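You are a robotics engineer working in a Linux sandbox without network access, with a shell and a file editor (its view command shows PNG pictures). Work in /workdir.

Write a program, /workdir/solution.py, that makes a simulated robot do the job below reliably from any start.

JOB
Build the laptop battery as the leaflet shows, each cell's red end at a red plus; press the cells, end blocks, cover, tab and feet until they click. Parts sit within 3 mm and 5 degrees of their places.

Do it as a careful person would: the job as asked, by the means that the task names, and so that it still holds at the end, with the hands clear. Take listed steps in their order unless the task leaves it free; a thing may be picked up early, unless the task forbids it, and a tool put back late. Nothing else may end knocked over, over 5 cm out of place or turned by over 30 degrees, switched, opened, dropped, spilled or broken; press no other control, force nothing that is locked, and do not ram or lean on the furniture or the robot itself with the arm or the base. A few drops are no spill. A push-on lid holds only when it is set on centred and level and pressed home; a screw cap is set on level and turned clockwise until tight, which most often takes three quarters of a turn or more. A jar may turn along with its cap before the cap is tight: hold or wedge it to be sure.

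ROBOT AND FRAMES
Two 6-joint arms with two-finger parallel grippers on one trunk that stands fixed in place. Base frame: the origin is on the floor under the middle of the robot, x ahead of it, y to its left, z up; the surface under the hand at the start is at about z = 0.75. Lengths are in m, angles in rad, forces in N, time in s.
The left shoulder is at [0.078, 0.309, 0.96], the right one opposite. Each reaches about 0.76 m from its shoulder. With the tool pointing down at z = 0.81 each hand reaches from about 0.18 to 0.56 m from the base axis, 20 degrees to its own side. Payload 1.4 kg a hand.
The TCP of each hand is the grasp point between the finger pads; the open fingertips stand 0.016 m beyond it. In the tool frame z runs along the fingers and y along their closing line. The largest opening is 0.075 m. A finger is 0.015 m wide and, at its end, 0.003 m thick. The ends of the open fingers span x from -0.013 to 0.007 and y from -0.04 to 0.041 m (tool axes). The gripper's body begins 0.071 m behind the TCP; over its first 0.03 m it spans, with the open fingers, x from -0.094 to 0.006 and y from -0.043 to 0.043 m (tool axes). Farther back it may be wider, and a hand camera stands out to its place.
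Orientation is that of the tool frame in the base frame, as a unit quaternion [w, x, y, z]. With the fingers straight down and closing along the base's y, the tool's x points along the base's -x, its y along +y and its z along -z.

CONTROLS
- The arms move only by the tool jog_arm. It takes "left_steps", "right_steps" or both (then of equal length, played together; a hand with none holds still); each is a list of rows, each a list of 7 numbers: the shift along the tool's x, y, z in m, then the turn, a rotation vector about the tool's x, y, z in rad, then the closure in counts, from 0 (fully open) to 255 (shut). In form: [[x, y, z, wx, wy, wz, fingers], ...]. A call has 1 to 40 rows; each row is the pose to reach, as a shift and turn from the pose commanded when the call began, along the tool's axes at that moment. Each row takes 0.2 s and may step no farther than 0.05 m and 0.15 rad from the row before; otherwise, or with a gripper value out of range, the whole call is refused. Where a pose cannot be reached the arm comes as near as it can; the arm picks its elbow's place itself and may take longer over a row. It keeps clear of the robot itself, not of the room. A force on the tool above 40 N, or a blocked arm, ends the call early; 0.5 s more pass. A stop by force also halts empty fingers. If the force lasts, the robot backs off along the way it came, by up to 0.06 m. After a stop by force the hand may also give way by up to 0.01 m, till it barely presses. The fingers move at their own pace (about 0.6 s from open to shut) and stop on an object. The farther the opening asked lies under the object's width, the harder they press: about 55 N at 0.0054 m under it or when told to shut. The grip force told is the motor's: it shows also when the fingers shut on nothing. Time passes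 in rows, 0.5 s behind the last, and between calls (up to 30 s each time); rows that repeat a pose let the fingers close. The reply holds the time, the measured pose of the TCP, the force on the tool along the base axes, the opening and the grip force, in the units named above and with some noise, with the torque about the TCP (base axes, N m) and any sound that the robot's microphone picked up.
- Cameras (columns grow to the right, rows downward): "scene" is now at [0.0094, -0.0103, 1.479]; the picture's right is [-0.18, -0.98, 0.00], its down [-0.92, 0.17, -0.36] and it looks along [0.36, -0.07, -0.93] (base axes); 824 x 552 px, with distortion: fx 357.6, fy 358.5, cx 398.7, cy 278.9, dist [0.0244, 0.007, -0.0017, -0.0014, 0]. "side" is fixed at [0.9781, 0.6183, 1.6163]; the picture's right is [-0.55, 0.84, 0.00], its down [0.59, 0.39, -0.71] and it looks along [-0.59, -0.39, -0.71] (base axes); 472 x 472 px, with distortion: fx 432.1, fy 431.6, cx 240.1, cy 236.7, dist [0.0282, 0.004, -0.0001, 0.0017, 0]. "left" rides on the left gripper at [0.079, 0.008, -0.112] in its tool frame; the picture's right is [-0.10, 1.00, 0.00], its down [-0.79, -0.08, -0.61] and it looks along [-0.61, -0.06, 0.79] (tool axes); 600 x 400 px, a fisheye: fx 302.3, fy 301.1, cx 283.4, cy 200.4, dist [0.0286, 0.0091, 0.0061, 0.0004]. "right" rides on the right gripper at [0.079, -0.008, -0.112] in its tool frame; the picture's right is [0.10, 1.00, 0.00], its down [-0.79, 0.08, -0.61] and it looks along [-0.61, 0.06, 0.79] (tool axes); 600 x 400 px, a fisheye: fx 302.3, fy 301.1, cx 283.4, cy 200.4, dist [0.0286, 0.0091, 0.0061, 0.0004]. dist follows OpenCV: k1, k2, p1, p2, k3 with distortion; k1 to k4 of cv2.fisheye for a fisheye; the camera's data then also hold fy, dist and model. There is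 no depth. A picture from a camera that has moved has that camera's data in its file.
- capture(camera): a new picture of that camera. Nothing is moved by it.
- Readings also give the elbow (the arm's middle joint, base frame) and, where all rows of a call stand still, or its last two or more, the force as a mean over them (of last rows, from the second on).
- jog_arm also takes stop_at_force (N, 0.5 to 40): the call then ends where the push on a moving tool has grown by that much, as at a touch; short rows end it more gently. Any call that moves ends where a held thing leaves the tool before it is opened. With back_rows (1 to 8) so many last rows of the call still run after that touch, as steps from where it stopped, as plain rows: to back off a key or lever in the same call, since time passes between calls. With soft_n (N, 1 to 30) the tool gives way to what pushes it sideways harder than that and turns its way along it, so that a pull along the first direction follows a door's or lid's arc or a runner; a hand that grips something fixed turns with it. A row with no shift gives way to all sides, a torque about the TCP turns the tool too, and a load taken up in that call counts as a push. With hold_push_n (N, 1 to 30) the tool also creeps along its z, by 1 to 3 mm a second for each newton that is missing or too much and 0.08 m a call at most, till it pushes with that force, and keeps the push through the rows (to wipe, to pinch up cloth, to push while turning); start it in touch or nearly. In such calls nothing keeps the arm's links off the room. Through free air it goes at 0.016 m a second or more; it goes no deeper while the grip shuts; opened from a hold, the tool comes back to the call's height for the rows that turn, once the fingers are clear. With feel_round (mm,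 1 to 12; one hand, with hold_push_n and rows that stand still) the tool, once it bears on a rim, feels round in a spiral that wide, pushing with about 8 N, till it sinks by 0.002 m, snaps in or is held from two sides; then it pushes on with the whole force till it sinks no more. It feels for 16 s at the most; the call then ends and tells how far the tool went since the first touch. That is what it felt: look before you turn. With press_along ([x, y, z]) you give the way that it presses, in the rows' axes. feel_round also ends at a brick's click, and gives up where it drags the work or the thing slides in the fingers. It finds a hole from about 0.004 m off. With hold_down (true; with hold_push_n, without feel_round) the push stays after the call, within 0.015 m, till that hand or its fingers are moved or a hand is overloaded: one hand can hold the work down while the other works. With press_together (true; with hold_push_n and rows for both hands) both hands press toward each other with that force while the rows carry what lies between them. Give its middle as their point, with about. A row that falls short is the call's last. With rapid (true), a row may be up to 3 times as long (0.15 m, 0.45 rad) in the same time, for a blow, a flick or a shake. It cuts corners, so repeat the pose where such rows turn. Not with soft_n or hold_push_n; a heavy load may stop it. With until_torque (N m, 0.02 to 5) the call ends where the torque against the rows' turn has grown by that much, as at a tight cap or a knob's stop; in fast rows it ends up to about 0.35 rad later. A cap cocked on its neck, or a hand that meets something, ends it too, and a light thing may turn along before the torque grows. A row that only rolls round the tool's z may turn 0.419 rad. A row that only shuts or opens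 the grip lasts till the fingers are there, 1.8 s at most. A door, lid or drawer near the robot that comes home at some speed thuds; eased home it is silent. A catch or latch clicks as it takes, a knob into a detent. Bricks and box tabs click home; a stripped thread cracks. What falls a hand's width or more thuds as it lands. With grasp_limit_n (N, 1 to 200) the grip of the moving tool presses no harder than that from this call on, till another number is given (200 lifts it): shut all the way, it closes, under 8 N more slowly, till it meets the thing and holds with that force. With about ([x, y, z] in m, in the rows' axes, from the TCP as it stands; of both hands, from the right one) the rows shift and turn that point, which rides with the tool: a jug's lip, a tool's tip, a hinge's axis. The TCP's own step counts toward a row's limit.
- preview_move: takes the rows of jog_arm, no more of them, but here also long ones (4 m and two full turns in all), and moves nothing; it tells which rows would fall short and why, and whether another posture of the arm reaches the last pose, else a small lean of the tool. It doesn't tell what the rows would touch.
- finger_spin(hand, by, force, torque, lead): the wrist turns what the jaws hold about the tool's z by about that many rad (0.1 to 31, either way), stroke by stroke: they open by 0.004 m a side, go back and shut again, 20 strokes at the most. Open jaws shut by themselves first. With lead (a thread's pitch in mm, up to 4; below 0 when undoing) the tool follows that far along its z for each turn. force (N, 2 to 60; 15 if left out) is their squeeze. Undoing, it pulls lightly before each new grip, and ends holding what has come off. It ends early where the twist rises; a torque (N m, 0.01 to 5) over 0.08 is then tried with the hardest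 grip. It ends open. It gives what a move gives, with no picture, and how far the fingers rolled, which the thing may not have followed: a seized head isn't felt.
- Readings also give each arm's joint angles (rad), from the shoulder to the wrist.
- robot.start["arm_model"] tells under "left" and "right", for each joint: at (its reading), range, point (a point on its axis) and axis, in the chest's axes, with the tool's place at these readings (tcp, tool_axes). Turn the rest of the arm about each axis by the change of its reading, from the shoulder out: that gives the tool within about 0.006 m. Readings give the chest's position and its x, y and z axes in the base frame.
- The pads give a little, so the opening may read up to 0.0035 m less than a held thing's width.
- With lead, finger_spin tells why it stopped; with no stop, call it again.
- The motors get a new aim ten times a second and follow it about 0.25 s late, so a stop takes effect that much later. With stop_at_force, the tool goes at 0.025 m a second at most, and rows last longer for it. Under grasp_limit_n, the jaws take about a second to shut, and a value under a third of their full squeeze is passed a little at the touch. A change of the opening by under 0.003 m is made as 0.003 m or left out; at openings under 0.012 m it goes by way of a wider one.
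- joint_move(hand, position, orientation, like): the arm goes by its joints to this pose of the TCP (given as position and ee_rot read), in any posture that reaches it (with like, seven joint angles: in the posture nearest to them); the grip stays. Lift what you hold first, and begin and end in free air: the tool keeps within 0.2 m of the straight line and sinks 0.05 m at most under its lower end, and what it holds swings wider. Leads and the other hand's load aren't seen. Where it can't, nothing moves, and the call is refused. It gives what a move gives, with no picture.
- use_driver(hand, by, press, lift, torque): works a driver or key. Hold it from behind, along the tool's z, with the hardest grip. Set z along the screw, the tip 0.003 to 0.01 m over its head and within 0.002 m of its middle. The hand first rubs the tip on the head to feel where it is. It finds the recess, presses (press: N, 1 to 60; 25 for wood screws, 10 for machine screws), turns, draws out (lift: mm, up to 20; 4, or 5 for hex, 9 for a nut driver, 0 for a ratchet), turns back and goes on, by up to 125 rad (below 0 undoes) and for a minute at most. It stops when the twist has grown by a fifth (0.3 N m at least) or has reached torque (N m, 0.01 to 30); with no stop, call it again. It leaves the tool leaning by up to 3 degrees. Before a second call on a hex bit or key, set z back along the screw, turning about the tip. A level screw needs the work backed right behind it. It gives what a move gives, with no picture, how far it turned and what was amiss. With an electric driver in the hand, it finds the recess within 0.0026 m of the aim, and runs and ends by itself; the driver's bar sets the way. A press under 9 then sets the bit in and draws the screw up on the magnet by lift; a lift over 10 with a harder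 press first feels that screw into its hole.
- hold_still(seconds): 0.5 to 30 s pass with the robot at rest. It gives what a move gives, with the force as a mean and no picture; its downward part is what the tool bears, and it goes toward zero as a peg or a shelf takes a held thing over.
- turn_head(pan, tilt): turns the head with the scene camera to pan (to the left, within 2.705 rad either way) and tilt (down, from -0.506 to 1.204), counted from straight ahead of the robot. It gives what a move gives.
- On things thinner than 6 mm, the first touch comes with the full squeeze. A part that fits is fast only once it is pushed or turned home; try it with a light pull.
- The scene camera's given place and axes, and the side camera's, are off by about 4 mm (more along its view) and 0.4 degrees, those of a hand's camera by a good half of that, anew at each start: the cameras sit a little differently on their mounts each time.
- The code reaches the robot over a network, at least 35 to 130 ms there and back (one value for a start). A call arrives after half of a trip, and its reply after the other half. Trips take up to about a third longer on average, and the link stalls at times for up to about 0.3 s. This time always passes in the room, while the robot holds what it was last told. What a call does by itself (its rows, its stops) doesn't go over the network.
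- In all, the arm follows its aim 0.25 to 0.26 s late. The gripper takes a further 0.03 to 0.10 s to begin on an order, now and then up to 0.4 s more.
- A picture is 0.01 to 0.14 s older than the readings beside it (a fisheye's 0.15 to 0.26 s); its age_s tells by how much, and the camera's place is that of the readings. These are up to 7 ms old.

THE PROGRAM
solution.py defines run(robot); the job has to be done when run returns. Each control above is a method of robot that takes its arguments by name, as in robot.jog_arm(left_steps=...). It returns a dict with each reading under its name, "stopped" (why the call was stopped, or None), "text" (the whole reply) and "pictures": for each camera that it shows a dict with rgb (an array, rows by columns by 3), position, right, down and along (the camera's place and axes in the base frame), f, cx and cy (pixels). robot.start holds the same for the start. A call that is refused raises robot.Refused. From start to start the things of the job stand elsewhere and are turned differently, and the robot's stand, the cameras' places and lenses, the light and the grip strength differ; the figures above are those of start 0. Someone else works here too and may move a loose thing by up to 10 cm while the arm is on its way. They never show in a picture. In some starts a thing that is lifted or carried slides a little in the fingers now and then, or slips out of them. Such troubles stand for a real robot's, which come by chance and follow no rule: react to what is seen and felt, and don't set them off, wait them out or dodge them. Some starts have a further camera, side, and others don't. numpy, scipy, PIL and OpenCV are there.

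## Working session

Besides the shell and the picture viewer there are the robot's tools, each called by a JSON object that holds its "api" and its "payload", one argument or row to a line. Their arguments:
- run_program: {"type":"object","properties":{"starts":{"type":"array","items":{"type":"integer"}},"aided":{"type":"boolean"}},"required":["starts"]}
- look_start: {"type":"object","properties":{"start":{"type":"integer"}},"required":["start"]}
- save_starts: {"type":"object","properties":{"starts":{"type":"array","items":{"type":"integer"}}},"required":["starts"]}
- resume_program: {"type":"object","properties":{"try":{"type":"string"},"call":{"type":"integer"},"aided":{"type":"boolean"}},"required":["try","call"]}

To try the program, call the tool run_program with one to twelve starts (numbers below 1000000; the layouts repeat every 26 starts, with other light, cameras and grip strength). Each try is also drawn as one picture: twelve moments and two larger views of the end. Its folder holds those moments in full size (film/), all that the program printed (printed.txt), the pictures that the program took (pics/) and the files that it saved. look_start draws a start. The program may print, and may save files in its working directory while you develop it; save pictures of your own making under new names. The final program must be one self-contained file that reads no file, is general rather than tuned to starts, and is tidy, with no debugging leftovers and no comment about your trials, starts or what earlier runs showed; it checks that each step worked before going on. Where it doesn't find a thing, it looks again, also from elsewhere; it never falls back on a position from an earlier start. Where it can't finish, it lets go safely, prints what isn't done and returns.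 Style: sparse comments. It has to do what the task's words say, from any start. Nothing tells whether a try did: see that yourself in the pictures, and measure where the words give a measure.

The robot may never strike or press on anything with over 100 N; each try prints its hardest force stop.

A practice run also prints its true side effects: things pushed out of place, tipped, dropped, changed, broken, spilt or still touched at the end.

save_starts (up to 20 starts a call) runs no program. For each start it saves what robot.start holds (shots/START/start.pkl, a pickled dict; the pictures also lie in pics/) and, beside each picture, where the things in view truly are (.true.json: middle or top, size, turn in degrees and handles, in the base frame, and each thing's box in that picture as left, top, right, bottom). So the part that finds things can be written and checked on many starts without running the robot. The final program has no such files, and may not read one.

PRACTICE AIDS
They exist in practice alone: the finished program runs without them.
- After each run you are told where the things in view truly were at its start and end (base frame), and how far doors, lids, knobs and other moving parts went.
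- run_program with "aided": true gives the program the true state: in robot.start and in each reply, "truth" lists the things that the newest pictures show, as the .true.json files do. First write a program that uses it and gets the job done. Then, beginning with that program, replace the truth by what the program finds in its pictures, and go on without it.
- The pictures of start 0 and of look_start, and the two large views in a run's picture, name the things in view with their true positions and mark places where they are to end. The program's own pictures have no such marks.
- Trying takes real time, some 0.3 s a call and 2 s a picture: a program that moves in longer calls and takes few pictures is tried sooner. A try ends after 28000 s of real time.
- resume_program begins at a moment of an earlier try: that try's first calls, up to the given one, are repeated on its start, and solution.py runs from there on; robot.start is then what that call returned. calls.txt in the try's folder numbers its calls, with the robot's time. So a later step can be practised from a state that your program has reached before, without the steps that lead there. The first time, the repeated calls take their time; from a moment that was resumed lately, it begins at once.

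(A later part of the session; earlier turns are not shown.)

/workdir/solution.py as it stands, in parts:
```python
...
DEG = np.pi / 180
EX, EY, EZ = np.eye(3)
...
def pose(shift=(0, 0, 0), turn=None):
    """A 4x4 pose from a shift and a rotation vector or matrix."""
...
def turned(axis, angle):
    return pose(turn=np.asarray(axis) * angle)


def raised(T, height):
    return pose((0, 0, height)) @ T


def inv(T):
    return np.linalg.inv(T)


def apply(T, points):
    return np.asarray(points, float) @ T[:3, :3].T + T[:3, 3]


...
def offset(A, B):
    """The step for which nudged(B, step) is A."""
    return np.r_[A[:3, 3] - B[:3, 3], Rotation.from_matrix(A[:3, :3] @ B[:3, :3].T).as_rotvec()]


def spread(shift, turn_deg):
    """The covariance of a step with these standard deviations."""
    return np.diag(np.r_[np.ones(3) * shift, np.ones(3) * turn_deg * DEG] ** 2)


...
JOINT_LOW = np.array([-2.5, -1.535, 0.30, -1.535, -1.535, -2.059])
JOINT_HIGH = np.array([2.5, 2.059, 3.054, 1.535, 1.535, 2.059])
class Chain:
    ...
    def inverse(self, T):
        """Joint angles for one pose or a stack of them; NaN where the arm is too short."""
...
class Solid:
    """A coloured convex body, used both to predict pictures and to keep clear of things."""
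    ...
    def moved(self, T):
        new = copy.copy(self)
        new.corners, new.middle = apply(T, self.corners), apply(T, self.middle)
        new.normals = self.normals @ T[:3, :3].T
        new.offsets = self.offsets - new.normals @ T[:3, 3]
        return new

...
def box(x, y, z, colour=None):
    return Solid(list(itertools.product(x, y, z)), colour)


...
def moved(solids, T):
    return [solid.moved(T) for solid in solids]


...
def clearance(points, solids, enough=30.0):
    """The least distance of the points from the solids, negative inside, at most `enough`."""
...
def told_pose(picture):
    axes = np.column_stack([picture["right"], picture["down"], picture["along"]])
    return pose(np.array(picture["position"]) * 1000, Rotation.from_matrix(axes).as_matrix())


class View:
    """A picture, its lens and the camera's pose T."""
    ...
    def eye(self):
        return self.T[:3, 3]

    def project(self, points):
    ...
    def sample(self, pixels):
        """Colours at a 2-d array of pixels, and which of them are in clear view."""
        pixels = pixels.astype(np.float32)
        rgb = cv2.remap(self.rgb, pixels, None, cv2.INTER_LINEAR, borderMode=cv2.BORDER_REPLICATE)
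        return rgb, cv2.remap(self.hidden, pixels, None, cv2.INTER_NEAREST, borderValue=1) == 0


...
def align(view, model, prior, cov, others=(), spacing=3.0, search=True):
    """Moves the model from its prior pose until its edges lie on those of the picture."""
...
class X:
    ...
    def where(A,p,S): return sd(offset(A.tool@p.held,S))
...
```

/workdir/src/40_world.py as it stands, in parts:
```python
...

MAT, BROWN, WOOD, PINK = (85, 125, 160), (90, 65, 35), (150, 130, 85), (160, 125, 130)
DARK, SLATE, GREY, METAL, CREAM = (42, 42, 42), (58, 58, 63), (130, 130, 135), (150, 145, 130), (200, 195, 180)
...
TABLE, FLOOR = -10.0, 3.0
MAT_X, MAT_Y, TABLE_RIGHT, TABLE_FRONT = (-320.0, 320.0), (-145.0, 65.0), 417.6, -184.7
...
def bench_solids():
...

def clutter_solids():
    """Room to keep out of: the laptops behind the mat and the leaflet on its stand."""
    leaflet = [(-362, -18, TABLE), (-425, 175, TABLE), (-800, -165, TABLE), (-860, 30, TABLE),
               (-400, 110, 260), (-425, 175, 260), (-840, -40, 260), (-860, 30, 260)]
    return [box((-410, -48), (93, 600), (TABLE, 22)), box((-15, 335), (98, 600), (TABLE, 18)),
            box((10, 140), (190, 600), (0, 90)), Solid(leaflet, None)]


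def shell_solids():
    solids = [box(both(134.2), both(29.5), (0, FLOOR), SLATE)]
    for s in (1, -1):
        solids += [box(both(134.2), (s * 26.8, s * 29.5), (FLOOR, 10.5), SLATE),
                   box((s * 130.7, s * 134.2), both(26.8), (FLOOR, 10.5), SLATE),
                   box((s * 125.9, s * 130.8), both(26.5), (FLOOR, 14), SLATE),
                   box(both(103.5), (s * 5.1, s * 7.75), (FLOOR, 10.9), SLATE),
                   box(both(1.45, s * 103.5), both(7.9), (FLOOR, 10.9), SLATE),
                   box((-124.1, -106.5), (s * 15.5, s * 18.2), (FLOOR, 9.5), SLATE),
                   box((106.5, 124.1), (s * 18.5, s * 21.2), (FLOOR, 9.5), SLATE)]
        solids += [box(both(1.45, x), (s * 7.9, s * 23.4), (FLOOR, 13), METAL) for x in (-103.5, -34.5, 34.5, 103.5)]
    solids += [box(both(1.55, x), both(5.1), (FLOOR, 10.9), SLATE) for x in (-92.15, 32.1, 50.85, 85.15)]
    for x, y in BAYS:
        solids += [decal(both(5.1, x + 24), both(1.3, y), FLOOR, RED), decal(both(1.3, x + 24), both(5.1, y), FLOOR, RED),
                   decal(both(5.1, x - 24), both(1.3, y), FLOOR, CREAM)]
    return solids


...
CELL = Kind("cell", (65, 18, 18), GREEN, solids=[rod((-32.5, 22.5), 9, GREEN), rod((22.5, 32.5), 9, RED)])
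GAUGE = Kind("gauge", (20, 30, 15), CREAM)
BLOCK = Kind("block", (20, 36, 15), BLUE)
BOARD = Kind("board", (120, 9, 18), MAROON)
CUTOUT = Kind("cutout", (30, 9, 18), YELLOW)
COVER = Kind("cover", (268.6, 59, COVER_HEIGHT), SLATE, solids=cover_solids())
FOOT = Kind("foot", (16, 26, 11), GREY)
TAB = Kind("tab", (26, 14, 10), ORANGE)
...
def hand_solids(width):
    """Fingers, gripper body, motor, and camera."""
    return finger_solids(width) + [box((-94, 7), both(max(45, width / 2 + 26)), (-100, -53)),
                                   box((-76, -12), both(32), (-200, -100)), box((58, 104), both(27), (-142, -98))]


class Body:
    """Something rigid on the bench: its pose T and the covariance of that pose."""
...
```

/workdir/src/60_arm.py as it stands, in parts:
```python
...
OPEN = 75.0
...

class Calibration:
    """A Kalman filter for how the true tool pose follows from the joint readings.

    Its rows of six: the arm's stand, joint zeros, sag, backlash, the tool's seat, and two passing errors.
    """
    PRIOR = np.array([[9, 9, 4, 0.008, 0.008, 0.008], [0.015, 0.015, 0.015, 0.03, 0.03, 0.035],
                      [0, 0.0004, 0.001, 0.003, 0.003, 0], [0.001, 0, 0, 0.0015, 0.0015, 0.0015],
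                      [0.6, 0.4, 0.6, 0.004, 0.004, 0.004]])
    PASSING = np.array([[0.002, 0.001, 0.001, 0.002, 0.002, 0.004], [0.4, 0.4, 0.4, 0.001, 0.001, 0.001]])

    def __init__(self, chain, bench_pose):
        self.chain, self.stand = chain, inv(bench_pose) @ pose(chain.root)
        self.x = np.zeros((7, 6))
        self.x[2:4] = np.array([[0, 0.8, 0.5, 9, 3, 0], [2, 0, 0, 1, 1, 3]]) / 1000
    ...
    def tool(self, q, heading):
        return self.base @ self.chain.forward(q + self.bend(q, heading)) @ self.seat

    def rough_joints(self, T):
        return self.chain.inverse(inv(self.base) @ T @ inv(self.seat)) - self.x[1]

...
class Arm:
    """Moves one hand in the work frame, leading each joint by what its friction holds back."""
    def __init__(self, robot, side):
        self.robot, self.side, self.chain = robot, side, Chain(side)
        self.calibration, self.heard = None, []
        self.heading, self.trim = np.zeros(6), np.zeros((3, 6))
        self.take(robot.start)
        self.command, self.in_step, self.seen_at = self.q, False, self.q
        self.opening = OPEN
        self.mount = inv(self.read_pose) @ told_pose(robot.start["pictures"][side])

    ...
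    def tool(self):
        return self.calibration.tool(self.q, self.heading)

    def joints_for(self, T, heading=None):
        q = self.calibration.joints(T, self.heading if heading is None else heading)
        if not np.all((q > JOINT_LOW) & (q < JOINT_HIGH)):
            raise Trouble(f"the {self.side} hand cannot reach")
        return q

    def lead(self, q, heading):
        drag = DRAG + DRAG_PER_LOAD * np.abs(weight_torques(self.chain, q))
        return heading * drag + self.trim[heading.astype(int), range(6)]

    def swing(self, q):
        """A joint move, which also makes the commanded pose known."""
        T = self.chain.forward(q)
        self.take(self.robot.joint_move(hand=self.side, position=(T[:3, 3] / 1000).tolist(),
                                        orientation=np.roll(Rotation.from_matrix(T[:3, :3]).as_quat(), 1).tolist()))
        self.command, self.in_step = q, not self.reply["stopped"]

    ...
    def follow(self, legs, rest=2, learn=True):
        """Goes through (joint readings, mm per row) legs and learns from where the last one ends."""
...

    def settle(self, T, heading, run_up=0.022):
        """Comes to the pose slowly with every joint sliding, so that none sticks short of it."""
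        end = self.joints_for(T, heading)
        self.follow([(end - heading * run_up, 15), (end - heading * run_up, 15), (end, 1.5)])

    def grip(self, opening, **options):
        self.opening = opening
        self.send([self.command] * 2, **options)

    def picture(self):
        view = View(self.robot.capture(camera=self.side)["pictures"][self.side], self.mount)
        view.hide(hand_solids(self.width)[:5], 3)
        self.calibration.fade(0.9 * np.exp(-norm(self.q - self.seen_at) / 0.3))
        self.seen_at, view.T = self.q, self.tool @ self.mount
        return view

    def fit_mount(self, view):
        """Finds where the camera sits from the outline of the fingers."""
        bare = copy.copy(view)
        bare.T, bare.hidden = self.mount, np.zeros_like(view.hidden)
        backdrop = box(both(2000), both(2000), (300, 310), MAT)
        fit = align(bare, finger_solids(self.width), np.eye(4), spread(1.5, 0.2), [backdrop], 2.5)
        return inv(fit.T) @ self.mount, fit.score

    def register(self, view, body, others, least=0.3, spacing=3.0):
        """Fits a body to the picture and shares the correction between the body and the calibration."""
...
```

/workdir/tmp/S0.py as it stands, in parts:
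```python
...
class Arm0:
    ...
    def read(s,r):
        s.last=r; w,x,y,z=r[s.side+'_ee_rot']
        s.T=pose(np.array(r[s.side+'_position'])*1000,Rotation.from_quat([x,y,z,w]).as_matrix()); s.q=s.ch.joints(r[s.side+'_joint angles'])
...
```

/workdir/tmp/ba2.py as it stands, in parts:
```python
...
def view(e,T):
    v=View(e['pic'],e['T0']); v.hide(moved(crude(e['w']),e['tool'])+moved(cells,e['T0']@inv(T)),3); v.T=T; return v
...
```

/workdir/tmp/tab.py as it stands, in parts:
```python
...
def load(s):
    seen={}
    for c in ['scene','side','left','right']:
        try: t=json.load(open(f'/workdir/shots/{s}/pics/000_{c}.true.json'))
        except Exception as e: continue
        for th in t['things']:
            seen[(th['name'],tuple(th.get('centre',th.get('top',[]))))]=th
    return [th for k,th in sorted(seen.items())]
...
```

View /workdir/tmp/o1.png

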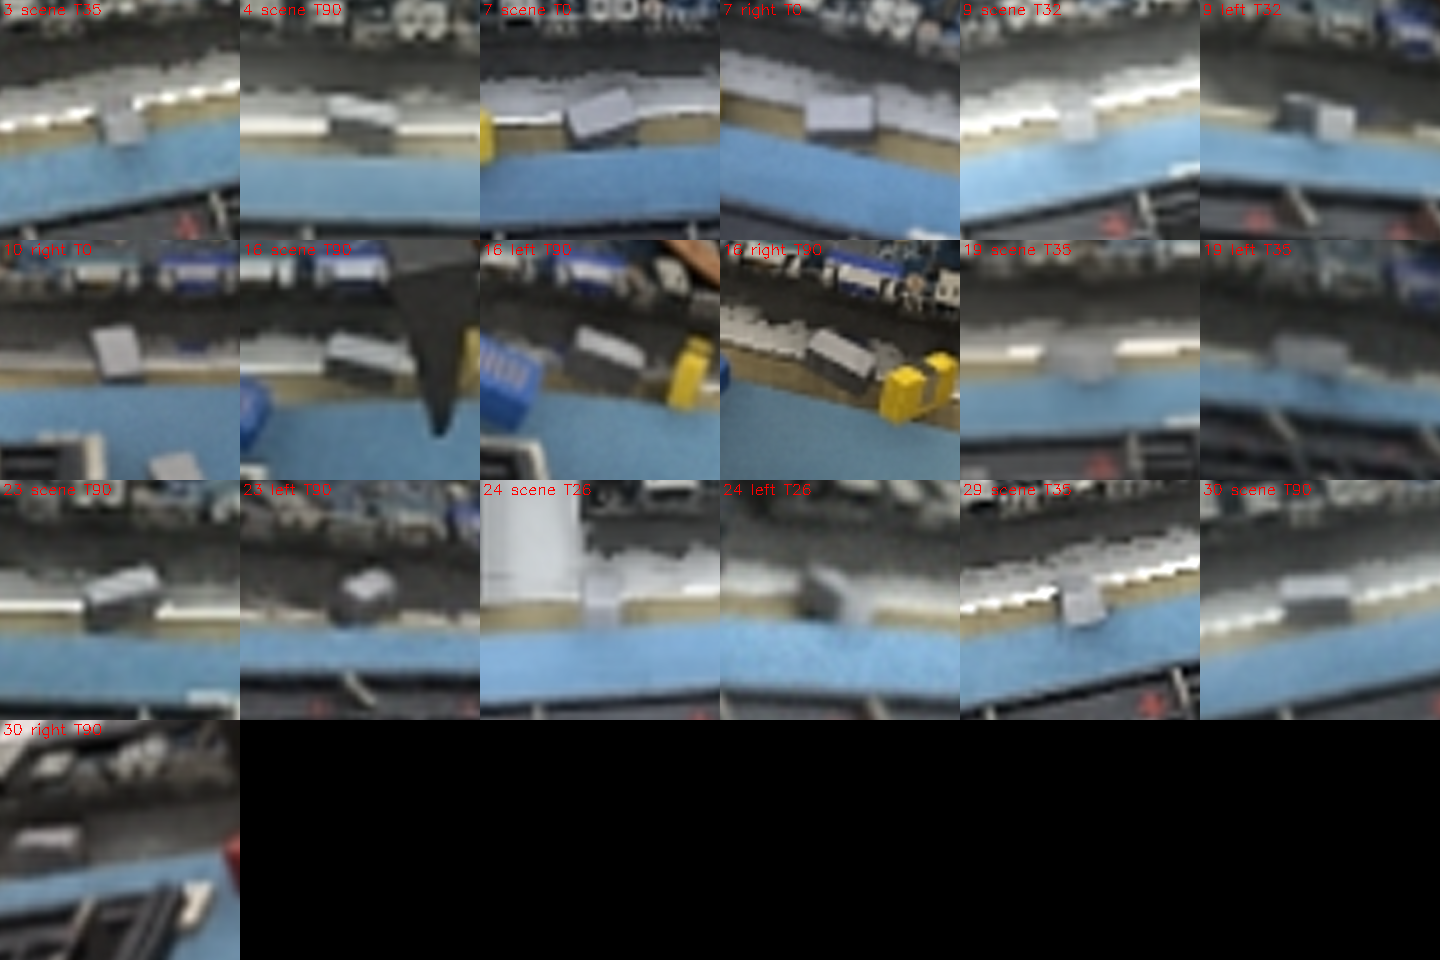

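```bash
cd /workdir && python3 - <<'EOF'
import re
p='src/60_arm.py'; s=open(p).read()
s=s.replace("""[[9, 9, 4, 0.008, 0.008, 0.008], [0.015, 0.015, 0.015, 0.03, 0.03, 0.035],""","""[[11, 11, 4, 0.008, 0.008, 0.01], [0.016, 0.016, 0.016, 0.035, 0.035, 0.055],""")
s=s.replace('''class Calibration:''','''def strain(q):
    """How awkward a posture is: a stretched arm aims badly. Infinite where it is out of range."""
    room = np.minimum(q - JOINT_LOW, JOINT_HIGH - q)
    cost = 6 * np.maximum(1.1 - q[..., 2], 0) ** 2 + np.sum(np.maximum(0.4 - room, 0), -1)
    return np.where(np.all(room > (0.1, 0.1, 0.22, 0.1, 0.1, 0.1), -1), cost, np.inf)


class Calibration:''')
s=s.replace('''    def lead(self, q, heading):''','''    def strain_at(self, T):
        return strain(self.calibration.rough_joints(T))

    def pointing(self, point, in_tool, twist=0.0, lean=0.0):
        """The pose that puts a point of the tool on a point, leaning out little more than asked, and its cost."""
        x, y, _ = point - self.calibration.stand[:3, 3]
        leans = np.arange(lean, 43, 2) * DEG
        poses = np.array([pose(point, EZ * np.arctan2(y, x)) @ turned(EY, np.pi - a) for a in leans])
        poses = poses @ turned(EZ, twist * DEG) @ pose(-np.array(in_tool))
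        costs = self.strain_at(poses) + 2 * leans
        return poses[costs.argmin()], costs.min()

    def lead(self, q, heading):''')
a=s.index('    def settle(self'); b=s.index('    def grip(self')
s=s[:a]+'''    def lowest(self, T):
        return apply(T, self.outline)[:, 2].min()

    @property
    def outline(self):
        solids = hand_solids(self.width) + ([self.load.kind.hull.moved(self.hold)] if self.load else [])
        return np.vstack([solid.corners for solid in solids])

    def cruise(self, end, height):
        """Rises to the height and swings to the joint angles without dipping under it."""
        if self.lowest(self.tool) < height - 6:
            self.follow([(self.joints_for(raised(self.tool, height - self.lowest(self.tool))), 20)], rest=0)
        outline, path = self.outline, np.linspace(self.q, end, 3 + int(np.abs(end - self.q).max() / 0.11))[1:-1]
        for q in path:
            for _ in range(40):
                points = apply(self.calibration.tool(q, self.heading), outline)
                if points[:, 2].min() > height - 3 and clearance(points, CLUTTER) > 10:
                    break
                q[1] -= 0.01
        self.follow([(q, 42) for q in path] + [(end, 15)])

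'''+s[b:]
s=s.replace("self.opening = OPEN\n","self.opening, self.load, self.hold = OPEN, None, None\n        self.parking = self.chain.inverse(pose((200, -430 * self.chain.sign, 960)) @ turned(EY, np.pi))\n")
open(p,'w').write(s)
p='src/40_world.py'; s=open(p).read()
a=s.index('def clutter_solids'); b=s.index('def shell_solids')
s=s[:a]+'''LEAFLET = Solid([(-362, -18, TABLE), (-425, 175, TABLE), (-800, -165, TABLE), (-860, 30, TABLE),
                 (-400, 110, 260), (-425, 175, 260), (-840, -40, 260), (-860, 30, 260)], None)
LAPTOPS = [box((-410, -48), (93, 600), (TABLE, 22)), box((-15, 335), (98, 600), (TABLE, 18)), box((10, 140), (190, 600), (0, 90))]
CLUTTER = LAPTOPS + [LEAFLET]


'''+s[b:]
s=s.replace("(85, 125, 160), (90, 65, 35), (150, 130, 85)","(98, 128, 154), (90, 65, 35), (150, 135, 100)")
s=s.replace("(-100, -53)),","(-100, -68)),")
open(p,'w').write(s)
EOF
cat > tmp/exp5.py <<'EOF'
def find_mat(view):
    best = None
    for yaw in np.arange(-135, -44, 2) * DEG:
        frame = pose((500, 0, 760), EZ * yaw)
        grid = np.stack([*np.meshgrid(np.arange(-750, 750, 5), np.arange(-450, 450, 5)), np.zeros((180, 300))], -1)
        rgb, seen = view.sample(view.project(apply(frame, grid)))
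        blue = (np.clip((rgb[..., 2] - rgb[..., 0]) / (rgb.mean(2) + 40), 0, 0.25) * seen).astype(np.float32)
        score = 2 * cv2.boxFilter(blue, -1, (129, 43), normalize=False) - cv2.boxFilter(blue, -1, (141, 55), normalize=False)
        if best is None or score.max() > best[0]:
            best = score.max(), frame @ pose(grid.reshape(-1, 3)[score.argmax()] - EY * np.mean(MAT_Y))
    view.T = inv(best[1]) @ view.T
    B=bench_solids()
    fit = align(view, B[1:]+shell_solids(), np.eye(4), spread(np.array([6, 6, 6]), np.array([0.4, 0.4, 1.5])), B[:1])
    T = best[1] @ fit.T
    view.T=inv(fit.T)@view.T
    return pose((*T[:2, 3], 760), EZ * np.arctan2(T[1, 0], T[0, 0])), fit
NAMES={'green round cell':CELL,'blue contact block':BLOCK,'white charge gauge':GAUGE,'red protection board':BOARD,'yellow thermal cutout':CUTOUT,'black battery cover':COVER,'orange release tab':TAB,'grey battery foot':FOOT}
def run(robot):
    import pickle
    np.set_printoptions(suppress=True,precision=1,linewidth=200)
    dbg=open('dbg.txt','w',buffering=1); out=open('views.pkl','wb')
    def save(tag,v,extra=None):
        d=dict(v.__dict__); d['rgb']=d['rgb'].astype(np.uint8); pickle.dump((tag,d,extra),out); out.flush()
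    arms=[Arm(robot,'right'),Arm(robot,'left')]
    for A in arms: A.swing(A.parking)
    robot.turn_head(pan=0,tilt=1.05)
    r=robot.capture(camera='scene'); pic=r['pictures']['scene']; v=View(pic,told_pose(pic)); M,fit=find_mat(v)
    parts=[(NAMES[t['name']],inv(M)@pose(np.array(t['centre'])*1000,EZ*t['yaw']*DEG),t['tilt']) for t in r['truth'] if t['name'] in NAMES]
    save('survey',v,r['truth'])
    bench=Body(bench_solids()[1:],np.eye(4),np.zeros((6,6))); shell=Body(shell_solids(),np.eye(4),spread(np.array([.5,.5,0]),np.array([0,0,.2])))
    ps=[s for k,T,t in parts for s in moved(k.solids,T)]+bench_solids()[:1]+CLUTTER
    def look(A,tag,extra=None):
        v=A.picture(); T0=A.tool
        if tag=='cal0': A.mount,sc=A.fit_mount(v); v.T=A.tool@A.mount; print('mount',sc,file=dbg)
        f=A.register(v,bench,shell.solids+ps,spacing=4); g=A.register(v,shell,bench.solids+ps,spacing=4)
        print(_LOG.n,A.side,tag,f'{f.score:.2f}/{f.count} {g.score:.2f}/{g.count}',offset(A.tool,T0)/[1,1,1,DEG,DEG,DEG],A.q.round(2),file=dbg); save(tag,v,extra)
    for A in arms:
        A.calibration=Calibration(A.chain,M); g=A.chain.sign
        for k,(p,tw,ln) in enumerate((((170*g,-70,85),0,-10),((170*g,-50,65),-55*g,0),((110*g,-30,60),40*g,10))):
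            A.cruise(A.joints_for(A.pointing(np.array(p),(0,0,0),tw,ln)[0]),45); look(A,f'cal{k}')
        n=0
        for k,T,t in parts:
            if (k in (CELL,COVER))!=(g<0): continue
            if k is CELL:
                n+=1
                if abs(T[1,0])<.05 and n>1: continue
            for tw,at in ((0,(35,0,60)),(45,(0,0,55))):
                P,c=A.pointing(T[:3,3],at,tw)
                if np.isfinite(c):
                    P=raised(P,max(0,36-A.lowest(P))); A.cruise(A.joints_for(P),36); look(A,k.name,T)
                else: print('unreachable',k.name,file=dbg)
        A.cruise(A.parking,45)
EOF
cat src/[1-6]*.py tmp/exp5.py dev/logwrap.py > solution.py; python3 -c "import solution"; df -h /workdir | tail -1
```

```text
/dev/vda        252G  2.3G   79G   3% /
```

{"api": "run_program", "payload": {
  "starts": [2,14,16,22,24,9,19,4],
  "aided": true
}}

```text
start 2: the program ran to its end; ended at 99 s after 58 calls; force stops 0; side effects: none; picture: runs/019_start2/film.png
truly, at the start (base frame, m): red protection board middle [0.461, -0.287, 0.766], turned 68.0 degrees; yellow thermal cutout middle [0.428, -0.191, 0.769], turned 147.0 degrees; green round cell middle [0.328, 0.338, 0.769], turned -89.0 degrees; green round cell middle [0.33, 0.242, 0.769], turned 91.0 degrees; green round cell middle [0.386, 0.339, 0.769], turned 91.0 degrees; green round cell middle [0.369, 0.245, 0.769], turned -83.0 degrees; green round cell middle [0.444, 0.341, 0.769], turned -89.0 degrees; green round cell middle [0.446, 0.245, 0.769], turned -89.0 degrees; blue contact block middle [0.512, -0.178, 0.764], turned 142.0 degrees; white charge gauge middle [0.345, -0.285, 0.76], turned 63.0 degrees; black battery cover middle [0.335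, 0.06, 0.768], turned -89.0 degrees; orange release tab middle [0.266, 0.067, 0.757], turned 116.0 degrees; grey battery foot middle [0.306, -0.119, 0.765], turned -5.0 degrees; grey battery foot middle [0.377, -0.21, 0.765], turned -139.0 degrees; battery mat board middle [0.393, 0.061, 0.758], turned -89.0 degrees; grey battery shell middle [0.433, 0.062, 0.768], turned -89.0 degrees
truly, at the end (base frame, m): red protection board middle [0.461, -0.287, 0.766], turned 68.0 degrees; yellow thermal cutout middle [0.428, -0.191, 0.769], turned 147.0 degrees; green round cell middle [0.328, 0.338, 0.769], turned -89.0 degrees; green round cell middle [0.33, 0.242, 0.769], turned 91.0 degrees; green round cell middle [0.386, 0.339, 0.769], turned 91.0 degrees; green round cell middle [0.369, 0.245, 0.769], turned -83.0 degrees; green round cell middle [0.444, 0.341, 0.769], turned -89.0 degrees; green round cell middle [0.446, 0.245, 0.769], turned -89.0 degrees; blue contact block middle [0.512, -0.178, 0.764], turned 142.0 degrees; white charge gauge middle [0.345, -0.285, 0.76], turned 63.0 degrees; black battery cover middle [0.335, 0.06, 0.768], turned -89.0 degrees; orange release tab middle [0.266, 0.067, 0.757], turned 116.0 degrees; grey battery foot middle [0.306, -0.119, 0.765], turned -5.0 degrees; grey battery foot middle [0.377, -0.21, 0.765], turned -139.0 degrees; battery leaflet middle [0.418, 0.647, 0.883], turned -69.0 degrees; top key middle [0.543, 0.423, 0.774], slid to -0.0 (shut 0.0, open 0.002)
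truly, parts that move: top key slides from 0 (shut) to 2 (open) mm: -0 at the start, -0 to -0 on the way, -0 at the end; fan wheel turns from 0 (shut) to 360 (open) degrees: -0 at the start, -0 to -0 on the way, -0 at the end; front right heat sink screw turns from 0 (shut) to 2320 (open) degrees: 0 at the start, 0 to 0 on the way, 0 at the end; f five key slides from 0 (shut) to 2 (open) mm: -0 at the start, -0 to -0 on the way, -0 at the end; louder button slides from 0 (shut) to 1 (open) mm: -0 at the start, -0 to -0 on the way, -0 at the end; quieter button slides from 0 (shut) to 1 (open) mm: -0 at the start, -0 to -0 on the way, -0 at the end; scr key slides from 0 (shut) to 2 (open) mm: -0 at the start, -0 to -0 on the way, -0 at the end; num key slides from 0 (shut) to 2 (open) mm: -0 at the start, -0 to -0 on the way, -0 at the end
calls 58 real s 85 cpu s 4

start 14: the program ran to its end; ended at 108 s after 59 calls; force stops 0; side effects: none; picture: runs/019_start14/film.png
truly, at the start (base frame, m): red protection board middle [0.297, -0.252, 0.759], turned 84.0 degrees; yellow thermal cutout middle [0.298, -0.091, 0.759], turned -59.0 degrees; green round cell middle [0.323, 0.259, 0.769], turned 60.0 degrees; green round cell middle [0.365, 0.184, 0.769], turned 89.0 degrees; green round cell middle [0.396, 0.279, 0.771], turned 44.0 degrees; green round cell middle [0.423, 0.182, 0.769], turned -91.0 degrees; green round cell middle [0.483, 0.277, 0.769], turned -91.0 degrees; green round cell middle [0.481, 0.181, 0.769], turned -91.0 degrees; blue contact block middle [0.377, -0.342, 0.76], turned -70.0 degrees; white charge gauge middle [0.536, -0.135, 0.76], turned -2.0 degrees; black battery cover middle [0.36, 0.002, 0.768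], turned -91.0 degrees; orange release tab middle [0.298, -0.377, 0.755], turned -72.0 degrees; grey battery foot middle [0.445, -0.201, 0.765], turned 154.0 degrees; grey battery foot middle [0.396, -0.178, 0.765], turned -134.0 degrees; battery mat board middle [0.418, 0.001, 0.758], turned -91.0 degrees; grey battery shell middle [0.458, 0.0, 0.768], turned -91.0 degrees
truly, at the end (base frame, m): red protection board middle [0.297, -0.252, 0.759], turned 84.0 degrees; yellow thermal cutout middle [0.298, -0.091, 0.759], turned -59.0 degrees; green round cell middle [0.323, 0.259, 0.769], turned 60.0 degrees; green round cell middle [0.365, 0.184, 0.769], turned 89.0 degrees; green round cell middle [0.396, 0.279, 0.771], turned 44.0 degrees; green round cell middle [0.423, 0.182, 0.769], turned -91.0 degrees; green round cell middle [0.483, 0.277, 0.769], turned -91.0 degrees; green round cell middle [0.481, 0.181, 0.769], turned -91.0 degrees; blue contact block middle [0.377, -0.342, 0.76], turned -70.0 degrees; white charge gauge middle [0.536, -0.135, 0.76], turned -2.0 degrees; black battery cover middle [0.36, 0.002, 0.768], turned -91.0 degrees; orange release tab middle [0.298, -0.377, 0.755], turned -72.0 degrees; grey battery foot middle [0.445, -0.201, 0.765], turned 154.0 degrees; grey battery foot middle [0.396, -0.178, 0.765], turned -134.0 degrees; battery leaflet middle [0.472, 0.585, 0.883], turned -71.0 degrees; top key middle [0.587, 0.355, 0.774], slid to -0.0 (shut 0.0, open 0.002)
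truly, parts that move: top key slides from 0 (shut) to 2 (open) mm: -0 at the start, -0 to -0 on the way, -0 at the end; fan wheel turns from 0 (shut) to 360 (open) degrees: -0 at the start, -0 to -0 on the way, -0 at the end; front left heat sink screw turns from 0 (shut) to 2320 (open) degrees: 0 at the start, 0 to 0 on the way, 0 at the end; front right heat sink screw turns from 0 (shut) to 2320 (open) degrees: 0 at the start, 0 to 0 on the way, 0 at the end; louder button slides from 0 (shut) to 1 (open) mm: -0 at the start, -0 to -0 on the way, -0 at the end; quieter button slides from 0 (shut) to 1 (open) mm: -0 at the start, -0 to -0 on the way, -0 at the end; power button slides from 0 (shut) to 1 (open) mm: -0 at the start, -0 to -0 on the way, -0 at the end; mute button slides from 0 (shut) to 1 (open) mm: -0 at the start, -0 to -0 on the way, -0 at the end
calls 59 real s 87 cpu s 4

start 16: the program crashed; ended at 48 s after 29 calls; force stops 0; side effects: none; picture: runs/019_start16/film.png
truly, at the start (base frame, m): red protection board middle [0.336, -0.251, 0.769], turned 55.0 degrees; yellow thermal cutout middle [0.446, -0.278, 0.765], turned 131.0 degrees; green round cell middle [0.334, 0.232, 0.769], turned -15.0 degrees; green round cell middle [0.355, 0.142, 0.769], turned 78.0 degrees; green round cell middle [0.398, 0.227, 0.769], turned -86.0 degrees; green round cell middle [0.44, 0.137, 0.769], turned 95.0 degrees; green round cell middle [0.489, 0.213, 0.769], turned -102.0 degrees; green round cell middle [0.505, 0.126, 0.769], turned 106.0 degrees; blue contact block middle [0.449, -0.19, 0.767], turned 143.0 degrees; white charge gauge middle [0.277, -0.237, 0.767], turned -111.0 degrees; black battery cover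 middle [0.318, -0.036, 0.768], turned -102.0 degrees; orange release tab middle [0.193, -0.388, 0.755], turned -77.0 degrees; grey battery foot middle [0.46, -0.25, 0.758], turned 130.0 degrees; grey battery foot middle [0.258, -0.384, 0.755], turned -107.0 degrees; battery mat board middle [0.375, -0.048, 0.758], turned -102.0 degrees; grey battery shell middle [0.414, -0.056, 0.768], turned -102.0 degrees
truly, at the end (base frame, m): red protection board middle [0.336, -0.251, 0.769], turned 55.0 degrees; yellow thermal cutout middle [0.446, -0.278, 0.765], turned 131.0 degrees; green round cell middle [0.334, 0.232, 0.769], turned -15.0 degrees; green round cell middle [0.355, 0.142, 0.769], turned 78.0 degrees; green round cell middle [0.398, 0.227, 0.769], turned -86.0 degrees; green round cell middle [0.44, 0.137, 0.769], turned 95.0 degrees; green round cell middle [0.489, 0.213, 0.769], turned -102.0 degrees; green round cell middle [0.505, 0.126, 0.769], turned 106.0 degrees; blue contact block middle [0.449, -0.19, 0.767], turned 143.0 degrees; white charge gauge middle [0.277, -0.237, 0.767], turned -111.0 degrees; black battery cover middle [0.318, -0.036, 0.768], turned -102.0 degrees; orange release tab middle [0.193, -0.388, 0.755], turned -77.0 degrees; grey battery foot middle [0.46, -0.25, 0.758], turned 130.0 degrees; grey battery foot middle [0.258, -0.384, 0.755], turned -107.0 degrees; copper heat sink middle [0.529, -0.318, 0.766], turned -104.0 degrees; fan wheel middle [0.514, -0.367, 0.766], turned to -0.0 degrees (shut 0.0, open 360.0)
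truly, parts that move: front left heat sink screw turns from 0 (shut) to 2320 (open) degrees: 0 at the start, 0 to 0 on the way, 0 at the end; front right heat sink screw turns from 0 (shut) to 2320 (open) degrees: 0 at the start, 0 to 0 on the way, 0 at the end; fan wheel turns from 0 (shut) to 360 (open) degrees: -0 at the start, -0 to -0 on the way, -0 at the end
calls 29 real s 39 cpu s 2
Traceback (most recent call last):
  File "solution.py", line 820, in run
    try: _run(_LOG)
         ~~~~^^^^^^
  File "solution.py", line 783, in run
    P=raised(P,max(0,36-A.lowest(P))); A.cruise(A.joints_for(P),36); look(A,k.name,T)
                                       ~~~~~~~~^^^^^^^^^^^^^^^^^^^^
  File "solution.py", line 697, in cruise
    self.follow([(q, 42) for q in path] + [(end, 15)])
    ~~~~~~~~~~~^^^^^^^^^^^^^^^^^^^^^^^^^^^^^^^^^^^^^^^
  File "solution.py", line 667, in follow
    self.send(commands + commands[-1:] * rest)
    ~~~~~~~~~^^^^^^^^^^^^^^^^^^^^^^^^^^^^^^^^^
  File "solution.py", line 655, in send
    raise Trouble(f"the {self.side} arm stopped short: {self.reply['stopped'] or 'out of reach'}")
<run_path>.Trouble: the right arm stopped short: out of reach

start 22: the program ran to its end; ended at 97 s after 56 calls; force stops 0; side effects: none; picture: runs/019_start22/film.png
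truly, at the start (base frame, m): red protection board middle [0.615, -0.104, 0.76], turned -100.0 degrees; yellow thermal cutout middle [0.381, -0.328, 0.769], turned -17.0 degrees; green round cell middle [0.518, 0.155, 0.769], turned -111.0 degrees; green round cell middle [0.474, 0.082, 0.769], turned 81.0 degrees; green round cell middle [0.546, 0.168, 0.769], turned 81.0 degrees; green round cell middle [0.531, 0.073, 0.769], turned -99.0 degrees; green round cell middle [0.603, 0.159, 0.769], turned -99.0 degrees; green round cell middle [0.588, 0.064, 0.769], turned -99.0 degrees; blue contact block middle [0.484, -0.48, 0.757], turned -83.0 degrees; white charge gauge middle [0.567, -0.437, 0.763], turned 86.0 degrees; black battery cover middle [0.445, -0.098, 0.768], turned -99.0 degrees; orange release tab middle [0.361, -0.263, 0.761], turned -145.0 degrees; grey battery foot middle [0.337, -0.457, 0.755], turned -166.0 degrees; grey battery foot middle [0.407, -0.468, 0.755], turned 71.0 degrees; battery mat board middle [0.502, -0.107, 0.758], turned -99.0 degrees; grey battery shell middle [0.542, -0.113, 0.768], turned -99.0 degrees
truly, at the end (base frame, m): red protection board middle [0.615, -0.104, 0.76], turned -100.0 degrees; yellow thermal cutout middle [0.381, -0.328, 0.769], turned -17.0 degrees; green round cell middle [0.518, 0.155, 0.769], turned -111.0 degrees; green round cell middle [0.474, 0.082, 0.769], turned 81.0 degrees; green round cell middle [0.546, 0.168, 0.769], turned 81.0 degrees; green round cell middle [0.531, 0.073, 0.769], turned -99.0 degrees; green round cell middle [0.603, 0.159, 0.769], turned -99.0 degrees; green round cell middle [0.588, 0.064, 0.769], turned -99.0 degrees; blue contact block middle [0.484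, -0.48, 0.757], turned -83.0 degrees; white charge gauge middle [0.567, -0.437, 0.763], turned 86.0 degrees; black battery cover middle [0.445, -0.098, 0.768], turned -99.0 degrees; orange release tab middle [0.361, -0.263, 0.761], turned -145.0 degrees; grey battery foot middle [0.337, -0.457, 0.755], turned -166.0 degrees; grey battery foot middle [0.407, -0.468, 0.755], turned 71.0 degrees; battery leaflet middle [0.633, 0.465, 0.883], turned -79.0 degrees
truly, parts that move: esc key slides from 0 (shut) to 2 (open) mm: -0 at the start, -0 to -0 on the way, -0 at the end; fan wheel turns from 0 (shut) to 360 (open) degrees: -0 at the start, -0 to -0 on the way, -0 at the end; front right heat sink screw turns from 0 (shut) to 2320 (open) degrees: 0 at the start, 0 to 0 on the way, 0 at the end; f five key slides from 0 (shut) to 2 (open) mm: -0 at the start, -0 to -0 on the way, -0 at the end; louder button slides from 0 (shut) to 1 (open) mm: -0 at the start, -0 to -0 on the way, -0 at the end; quieter button slides from 0 (shut) to 1 (open) mm: -0 at the start, -0 to -0 on the way, -0 at the end; num key slides from 0 (shut) to 2 (open) mm: -0 at the start, -0 to -0 on the way, -0 at the end; scr key slides from 0 (shut) to 2 (open) mm: -0 at the start, -0 to -0 on the way, -0 at the end
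calls 56 real s 78 cpu s 3

start 24: the program ran to its end; ended at 113 s after 60 calls; force stops 0; side effects: none; picture: runs/019_start24/film.png
truly, at the start (base frame, m): red protection board middle [0.513, -0.213, 0.769], turned -90.0 degrees; yellow thermal cutout middle [0.363, -0.408, 0.759], turned -141.0 degrees; green round cell middle [0.355, 0.234, 0.769], turned -89.0 degrees; green round cell middle [0.357, 0.138, 0.769], turned 91.0 degrees; green round cell middle [0.413, 0.235, 0.769], turned 91.0 degrees; green round cell middle [0.415, 0.139, 0.769], turned -89.0 degrees; green round cell middle [0.507, 0.227, 0.769], turned -105.0 degrees; green round cell middle [0.473, 0.14, 0.769], turned -89.0 degrees; blue contact block middle [0.415, -0.315, 0.767], turned 75.0 degrees; white charge gauge middle [0.304, -0.173, 0.763], turned -39.0 degrees; black battery cover middle [0.361, -0.044, 0.768], turned -89.0 degrees; orange release tab middle [0.339, -0.262, 0.765], turned 145.0 degrees; grey battery foot middle [0.598, -0.406, 0.755], turned 127.0 degrees; grey battery foot middle [0.536, -0.033, 0.761], turned -92.0 degrees; battery leaflet middle [0.447, 0.543, 0.883], turned -69.0 degrees; battery mat board middle [0.419, -0.043, 0.758], turned -89.0 degrees
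truly, at the end (base frame, m): red protection board middle [0.513, -0.213, 0.769], turned -90.0 degrees; yellow thermal cutout middle [0.363, -0.408, 0.759], turned -141.0 degrees; green round cell middle [0.355, 0.234, 0.769], turned -89.0 degrees; green round cell middle [0.357, 0.138, 0.769], turned 91.0 degrees; green round cell middle [0.413, 0.235, 0.769], turned 91.0 degrees; green round cell middle [0.415, 0.139, 0.769], turned -89.0 degrees; green round cell middle [0.507, 0.227, 0.769], turned -105.0 degrees; green round cell middle [0.473, 0.14, 0.769], turned -89.0 degrees; blue contact block middle [0.467, -0.309, 0.767], turned 77.0 degrees; white charge gauge middle [0.304, -0.173, 0.763], turned -39.0 degrees; black battery cover middle [0.361, -0.044, 0.768], turned -89.0 degrees; orange release tab middle [0.339, -0.262, 0.765], turned 145.0 degrees; grey battery foot middle [0.598, -0.406, 0.755], turned 127.0 degrees; grey battery foot middle [0.536, -0.033, 0.761], turned -92.0 degrees; battery leaflet middle [0.447, 0.543, 0.883], turned -69.0 degrees; top key middle [0.572, 0.319, 0.774], slid to -0.0 (shut 0.0, open 0.002)
truly, parts that move: top key slides from 0 (shut) to 2 (open) mm: -0 at the start, -0 to -0 on the way, -0 at the end; fan wheel turns from 0 (shut) to 360 (open) degrees: -0 at the start, -0 to -0 on the way, -0 at the end; front right heat sink screw turns from 0 (shut) to 2320 (open) degrees: 0 at the start, 0 to 0 on the way, 0 at the end; right fan screw turns from 0 (shut) to 3480 (open) degrees: 0 at the start, 0 to 0 on the way, 0 at the end; esc key slides from 0 (shut) to 2 (open) mm: -0 at the start, -0 to -0 on the way, -0 at the end; louder button slides from 0 (shut) to 1 (open) mm: -0 at the start, -0 to -0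 on the way, -0 at the end; quieter button slides from 0 (shut) to 1 (open) mm: -0 at the start, -0 to -0 on the way, -0 at the end; power button slides from 0 (shut) to 1 (open) mm: -0 at the start, -0 to -0 on the way, -0 at the end
calls 60 real s 88 cpu s 4

start 9: the program ran to its end; ended at 105 s after 60 calls; force stops 0; side effects: none; picture: runs/019_start9/film.png
truly, at the start (base frame, m): red protection board middle [0.377, -0.221, 0.759], turned -84.0 degrees; yellow thermal cutout middle [0.476, -0.419, 0.754], turned 168.0 degrees; green round cell middle [0.45, 0.195, 0.769], turned -90.0 degrees; green round cell middle [0.449, 0.099, 0.769], turned 90.0 degrees; green round cell middle [0.508, 0.194, 0.769], turned 90.0 degrees; green round cell middle [0.507, 0.098, 0.769], turned -90.0 degrees; green round cell middle [0.566, 0.194, 0.769], turned -90.0 degrees; green round cell middle [0.583, 0.152, 0.769], turned 4.0 degrees; blue contact block middle [0.496, -0.318, 0.767], turned -12.0 degrees; white charge gauge middle [0.499, -0.465, 0.757], turned -88.0 degrees; black battery cover middle [0.448, -0.083, 0.768], turned -90.0 degrees; orange release tab middle [0.393, -0.363, 0.762], turned 135.0 degrees; grey battery foot middle [0.624, -0.359, 0.755], turned 3.0 degrees; grey battery foot middle [0.617, -0.177, 0.762], turned -99.0 degrees; battery leaflet middle [0.55, 0.501, 0.883], turned -70.0 degrees; battery mat board middle [0.506, -0.084, 0.758], turned -90.0 degrees
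truly, at the end (base frame, m): red protection board middle [0.377, -0.221, 0.759], turned -84.0 degrees; yellow thermal cutout middle [0.476, -0.419, 0.754], turned 168.0 degrees; green round cell middle [0.45, 0.195, 0.769], turned -90.0 degrees; green round cell middle [0.449, 0.099, 0.769], turned 90.0 degrees; green round cell middle [0.508, 0.194, 0.769], turned 90.0 degrees; green round cell middle [0.507, 0.098, 0.769], turned -90.0 degrees; green round cell middle [0.566, 0.194, 0.769], turned -90.0 degrees; green round cell middle [0.583, 0.152, 0.769], turned 4.0 degrees; blue contact block middle [0.496, -0.318, 0.767], turned -12.0 degrees; white charge gauge middle [0.499, -0.465, 0.757], turned -88.0 degrees; black battery cover middle [0.448, -0.083, 0.768], turned -90.0 degrees; orange release tab middle [0.393, -0.363, 0.762], turned 135.0 degrees; grey battery foot middle [0.624, -0.359, 0.755], turned 3.0 degrees; grey battery foot middle [0.617, -0.177, 0.762], turned -99.0 degrees; battery leaflet middle [0.55, 0.501, 0.883], turned -70.0 degrees
truly, parts that move: top key slides from 0 (shut) to 2 (open) mm: -0 at the start, -0 to -0 on the way, -0 at the end; fan wheel turns from 0 (shut) to 360 (open) degrees: -0 at the start, -0 to -0 on the way, -0 at the end; front right heat sink screw turns from 0 (shut) to 2320 (open) degrees: 0 at the start, 0 to 0 on the way, 0 at the end; front left heat sink screw turns from 0 (shut) to 2320 (open) degrees: 0 at the start, 0 to 0 on the way, 0 at the end; louder button slides from 0 (shut) to 1 (open) mm: -0 at the start, -0 to -0 on the way, -0 at the end; quieter button slides from 0 (shut) to 1 (open) mm: -0 at the start, -0 to -0 on the way, -0 at the end; power button slides from 0 (shut) to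 1 (open) mm: -0 at the start, -0 to -0 on the way, -0 at the end; num key slides from 0 (shut) to 2 (open) mm: -0 at the start, -0 to -0 on the way, -0 at the end
calls 60 real s 88 cpu s 4

start 19: the program ran to its end; ended at 111 s after 63 calls; force stops 0; side effects: none; picture: runs/019_start19/film.png
truly, at the start (base frame, m): red protection board middle [0.429, -0.423, 0.768], turned -89.0 degrees; yellow thermal cutout middle [0.511, -0.279, 0.769], turned -169.0 degrees; green round cell middle [0.53, 0.163, 0.771], turned 61.0 degrees; green round cell middle [0.52, 0.082, 0.769], turned 84.0 degrees; green round cell middle [0.588, 0.171, 0.769], turned 84.0 degrees; green round cell middle [0.578, 0.076, 0.769], turned -96.0 degrees; green round cell middle [0.638, 0.182, 0.771], turned -133.0 degrees; green round cell middle [0.636, 0.07, 0.769], turned -96.0 degrees; blue contact block middle [0.587, -0.444, 0.757], turned -110.0 degrees; white charge gauge middle [0.484, -0.442, 0.757], turned -119.0 degrees; black battery cover middle [0.502, -0.099, 0.768], turned -96.0 degrees; orange release tab middle [0.42, -0.188, 0.755], turned -128.0 degrees; grey battery foot middle [0.531, -0.386, 0.765], turned 109.0 degrees; grey battery foot middle [0.661, -0.207, 0.763], turned 126.0 degrees; battery leaflet middle [0.657, 0.47, 0.883], turned -76.0 degrees
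truly, at the end (base frame, m): red protection board middle [0.429, -0.423, 0.768], turned -89.0 degrees; yellow thermal cutout middle [0.511, -0.279, 0.769], turned -169.0 degrees; green round cell middle [0.53, 0.163, 0.771], turned 61.0 degrees; green round cell middle [0.52, 0.082, 0.769], turned 84.0 degrees; green round cell middle [0.588, 0.171, 0.769], turned 84.0 degrees; green round cell middle [0.578, 0.076, 0.769], turned -96.0 degrees; green round cell middle [0.638, 0.182, 0.771], turned -133.0 degrees; green round cell middle [0.636, 0.07, 0.769], turned -96.0 degrees; blue contact block middle [0.587, -0.444, 0.757], turned -110.0 degrees; white charge gauge middle [0.484, -0.442, 0.757], turned -119.0 degrees; black battery cover middle [0.502, -0.099, 0.768], turned -96.0 degrees; orange release tab middle [0.42, -0.188, 0.755], turned -128.0 degrees; grey battery foot middle [0.531, -0.386, 0.765], turned 109.0 degrees; grey battery foot middle [0.661, -0.207, 0.763], turned 126.0 degrees
truly, parts that move: fan wheel turns from 0 (shut) to 360 (open) degrees: -0 at the start, -0 to -0 on the way, -0 at the end; front right heat sink screw turns from 0 (shut) to 2320 (open) degrees: 0 at the start, 0 to 0 on the way, 0 at the end; front left heat sink screw turns from 0 (shut) to 2320 (open) degrees: 0 at the start, 0 to 0 on the way, 0 at the end; louder button slides from 0 (shut) to 1 (open) mm: -0 at the start, -0 to -0 on the way, -0 at the end; quieter button slides from 0 (shut) to 1 (open) mm: -0 at the start, -0 to -0 on the way, -0 at the end; power button slides from 0 (shut) to 1 (open) mm: -0 at the start, -0 to -0 on the way, -0 at the end; mute button slides from 0 (shut) to 1 (open) mm: -0 at the start, -0 to -0 on the way, -0 at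 the end; num key slides from 0 (shut) to 2 (open) mm: -0 at the start, -0 to -0 on the way, -0 at the end
calls 63 real s 88 cpu s 4

start 4: the program ran to its end; ended at 107 s after 60 calls; force stops 0; side effects: none; picture: runs/019_start4/film.png
truly, at the start (base frame, m): red protection board middle [0.629, -0.16, 0.769], turned -89.0 degrees; yellow thermal cutout middle [0.578, -0.222, 0.769], turned -21.0 degrees; green round cell middle [0.396, 0.284, 0.769], turned -76.0 degrees; green round cell middle [0.418, 0.19, 0.769], turned 104.0 degrees; green round cell middle [0.452, 0.297, 0.769], turned 104.0 degrees; green round cell middle [0.475, 0.204, 0.769], turned -76.0 degrees; green round cell middle [0.54, 0.33, 0.769], turned -109.0 degrees; green round cell middle [0.531, 0.217, 0.769], turned -76.0 degrees; blue contact block middle [0.411, -0.064, 0.762], turned -104.0 degrees; white charge gauge middle [0.476, -0.178, 0.767], turned 107.0 degrees; black battery cover middle [0.461, 0.013, 0.768], turned -76.0 degrees; orange release tab middle [0.559, -0.338, 0.755], turned -18.0 degrees; grey battery foot middle [0.651, -0.004, 0.758], turned -80.0 degrees; grey battery foot middle [0.686, -0.316, 0.755], turned -133.0 degrees; battery leaflet middle [0.419, 0.605, 0.883], turned -56.0 degrees; ins key middle [0.599, 0.362, 0.774], slid to -0.0 (shut 0.0, open 0.002)
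truly, at the end (base frame, m): red protection board middle [0.629, -0.16, 0.769], turned -89.0 degrees; yellow thermal cutout middle [0.578, -0.222, 0.769], turned -21.0 degrees; green round cell middle [0.396, 0.284, 0.769], turned -76.0 degrees; green round cell middle [0.418, 0.19, 0.769], turned 104.0 degrees; green round cell middle [0.452, 0.297, 0.769], turned 104.0 degrees; green round cell middle [0.475, 0.204, 0.769], turned -76.0 degrees; green round cell middle [0.54, 0.33, 0.769], turned -109.0 degrees; green round cell middle [0.531, 0.217, 0.769], turned -76.0 degrees; blue contact block middle [0.411, -0.064, 0.762], turned -104.0 degrees; white charge gauge middle [0.476, -0.178, 0.767], turned 107.0 degrees; black battery cover middle [0.461, 0.013, 0.768], turned -76.0 degrees; orange release tab middle [0.559, -0.338, 0.755], turned -18.0 degrees; grey battery foot middle [0.651, -0.004, 0.758], turned -80.0 degrees; grey battery foot middle [0.686, -0.316, 0.755], turned -133.0 degrees; battery leaflet middle [0.419, 0.605, 0.883], turned -56.0 degrees; top key middle [0.589, 0.413, 0.774], slid to -0.0 (shut 0.0, open 0.002)
truly, parts that move: ins key slides from 0 (shut) to 2 (open) mm: -0 at the start, -0 to -0 on the way, -0 at the end; top key slides from 0 (shut) to 2 (open) mm: -0 at the start, -0 to -0 on the way, -0 at the end; fan wheel turns from 0 (shut) to 360 (open) degrees: -0 at the start, -0 to -0 on the way, -0 at the end; f five key slides from 0 (shut) to 2 (open) mm: -0 at the start, -0 to -0 on the way, -0 at the end; louder button slides from 0 (shut) to 1 (open) mm: -0 at the start, -0 to -0 on the way, -0 at the end; quieter button slides from 0 (shut) to 1 (open) mm: -0 at the start, -0 to -0 on the way, -0 at the end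; num key slides from 0 (shut) to 2 (open) mm: -0 at the start, -0 to -0 on the way, -0 at the end; scr key slides from 0 (shut) to 2 (open) mm: -0 at the start, -0 to -0 on the way, -0 at the end
calls 60 real s 84 cpu s 4
```

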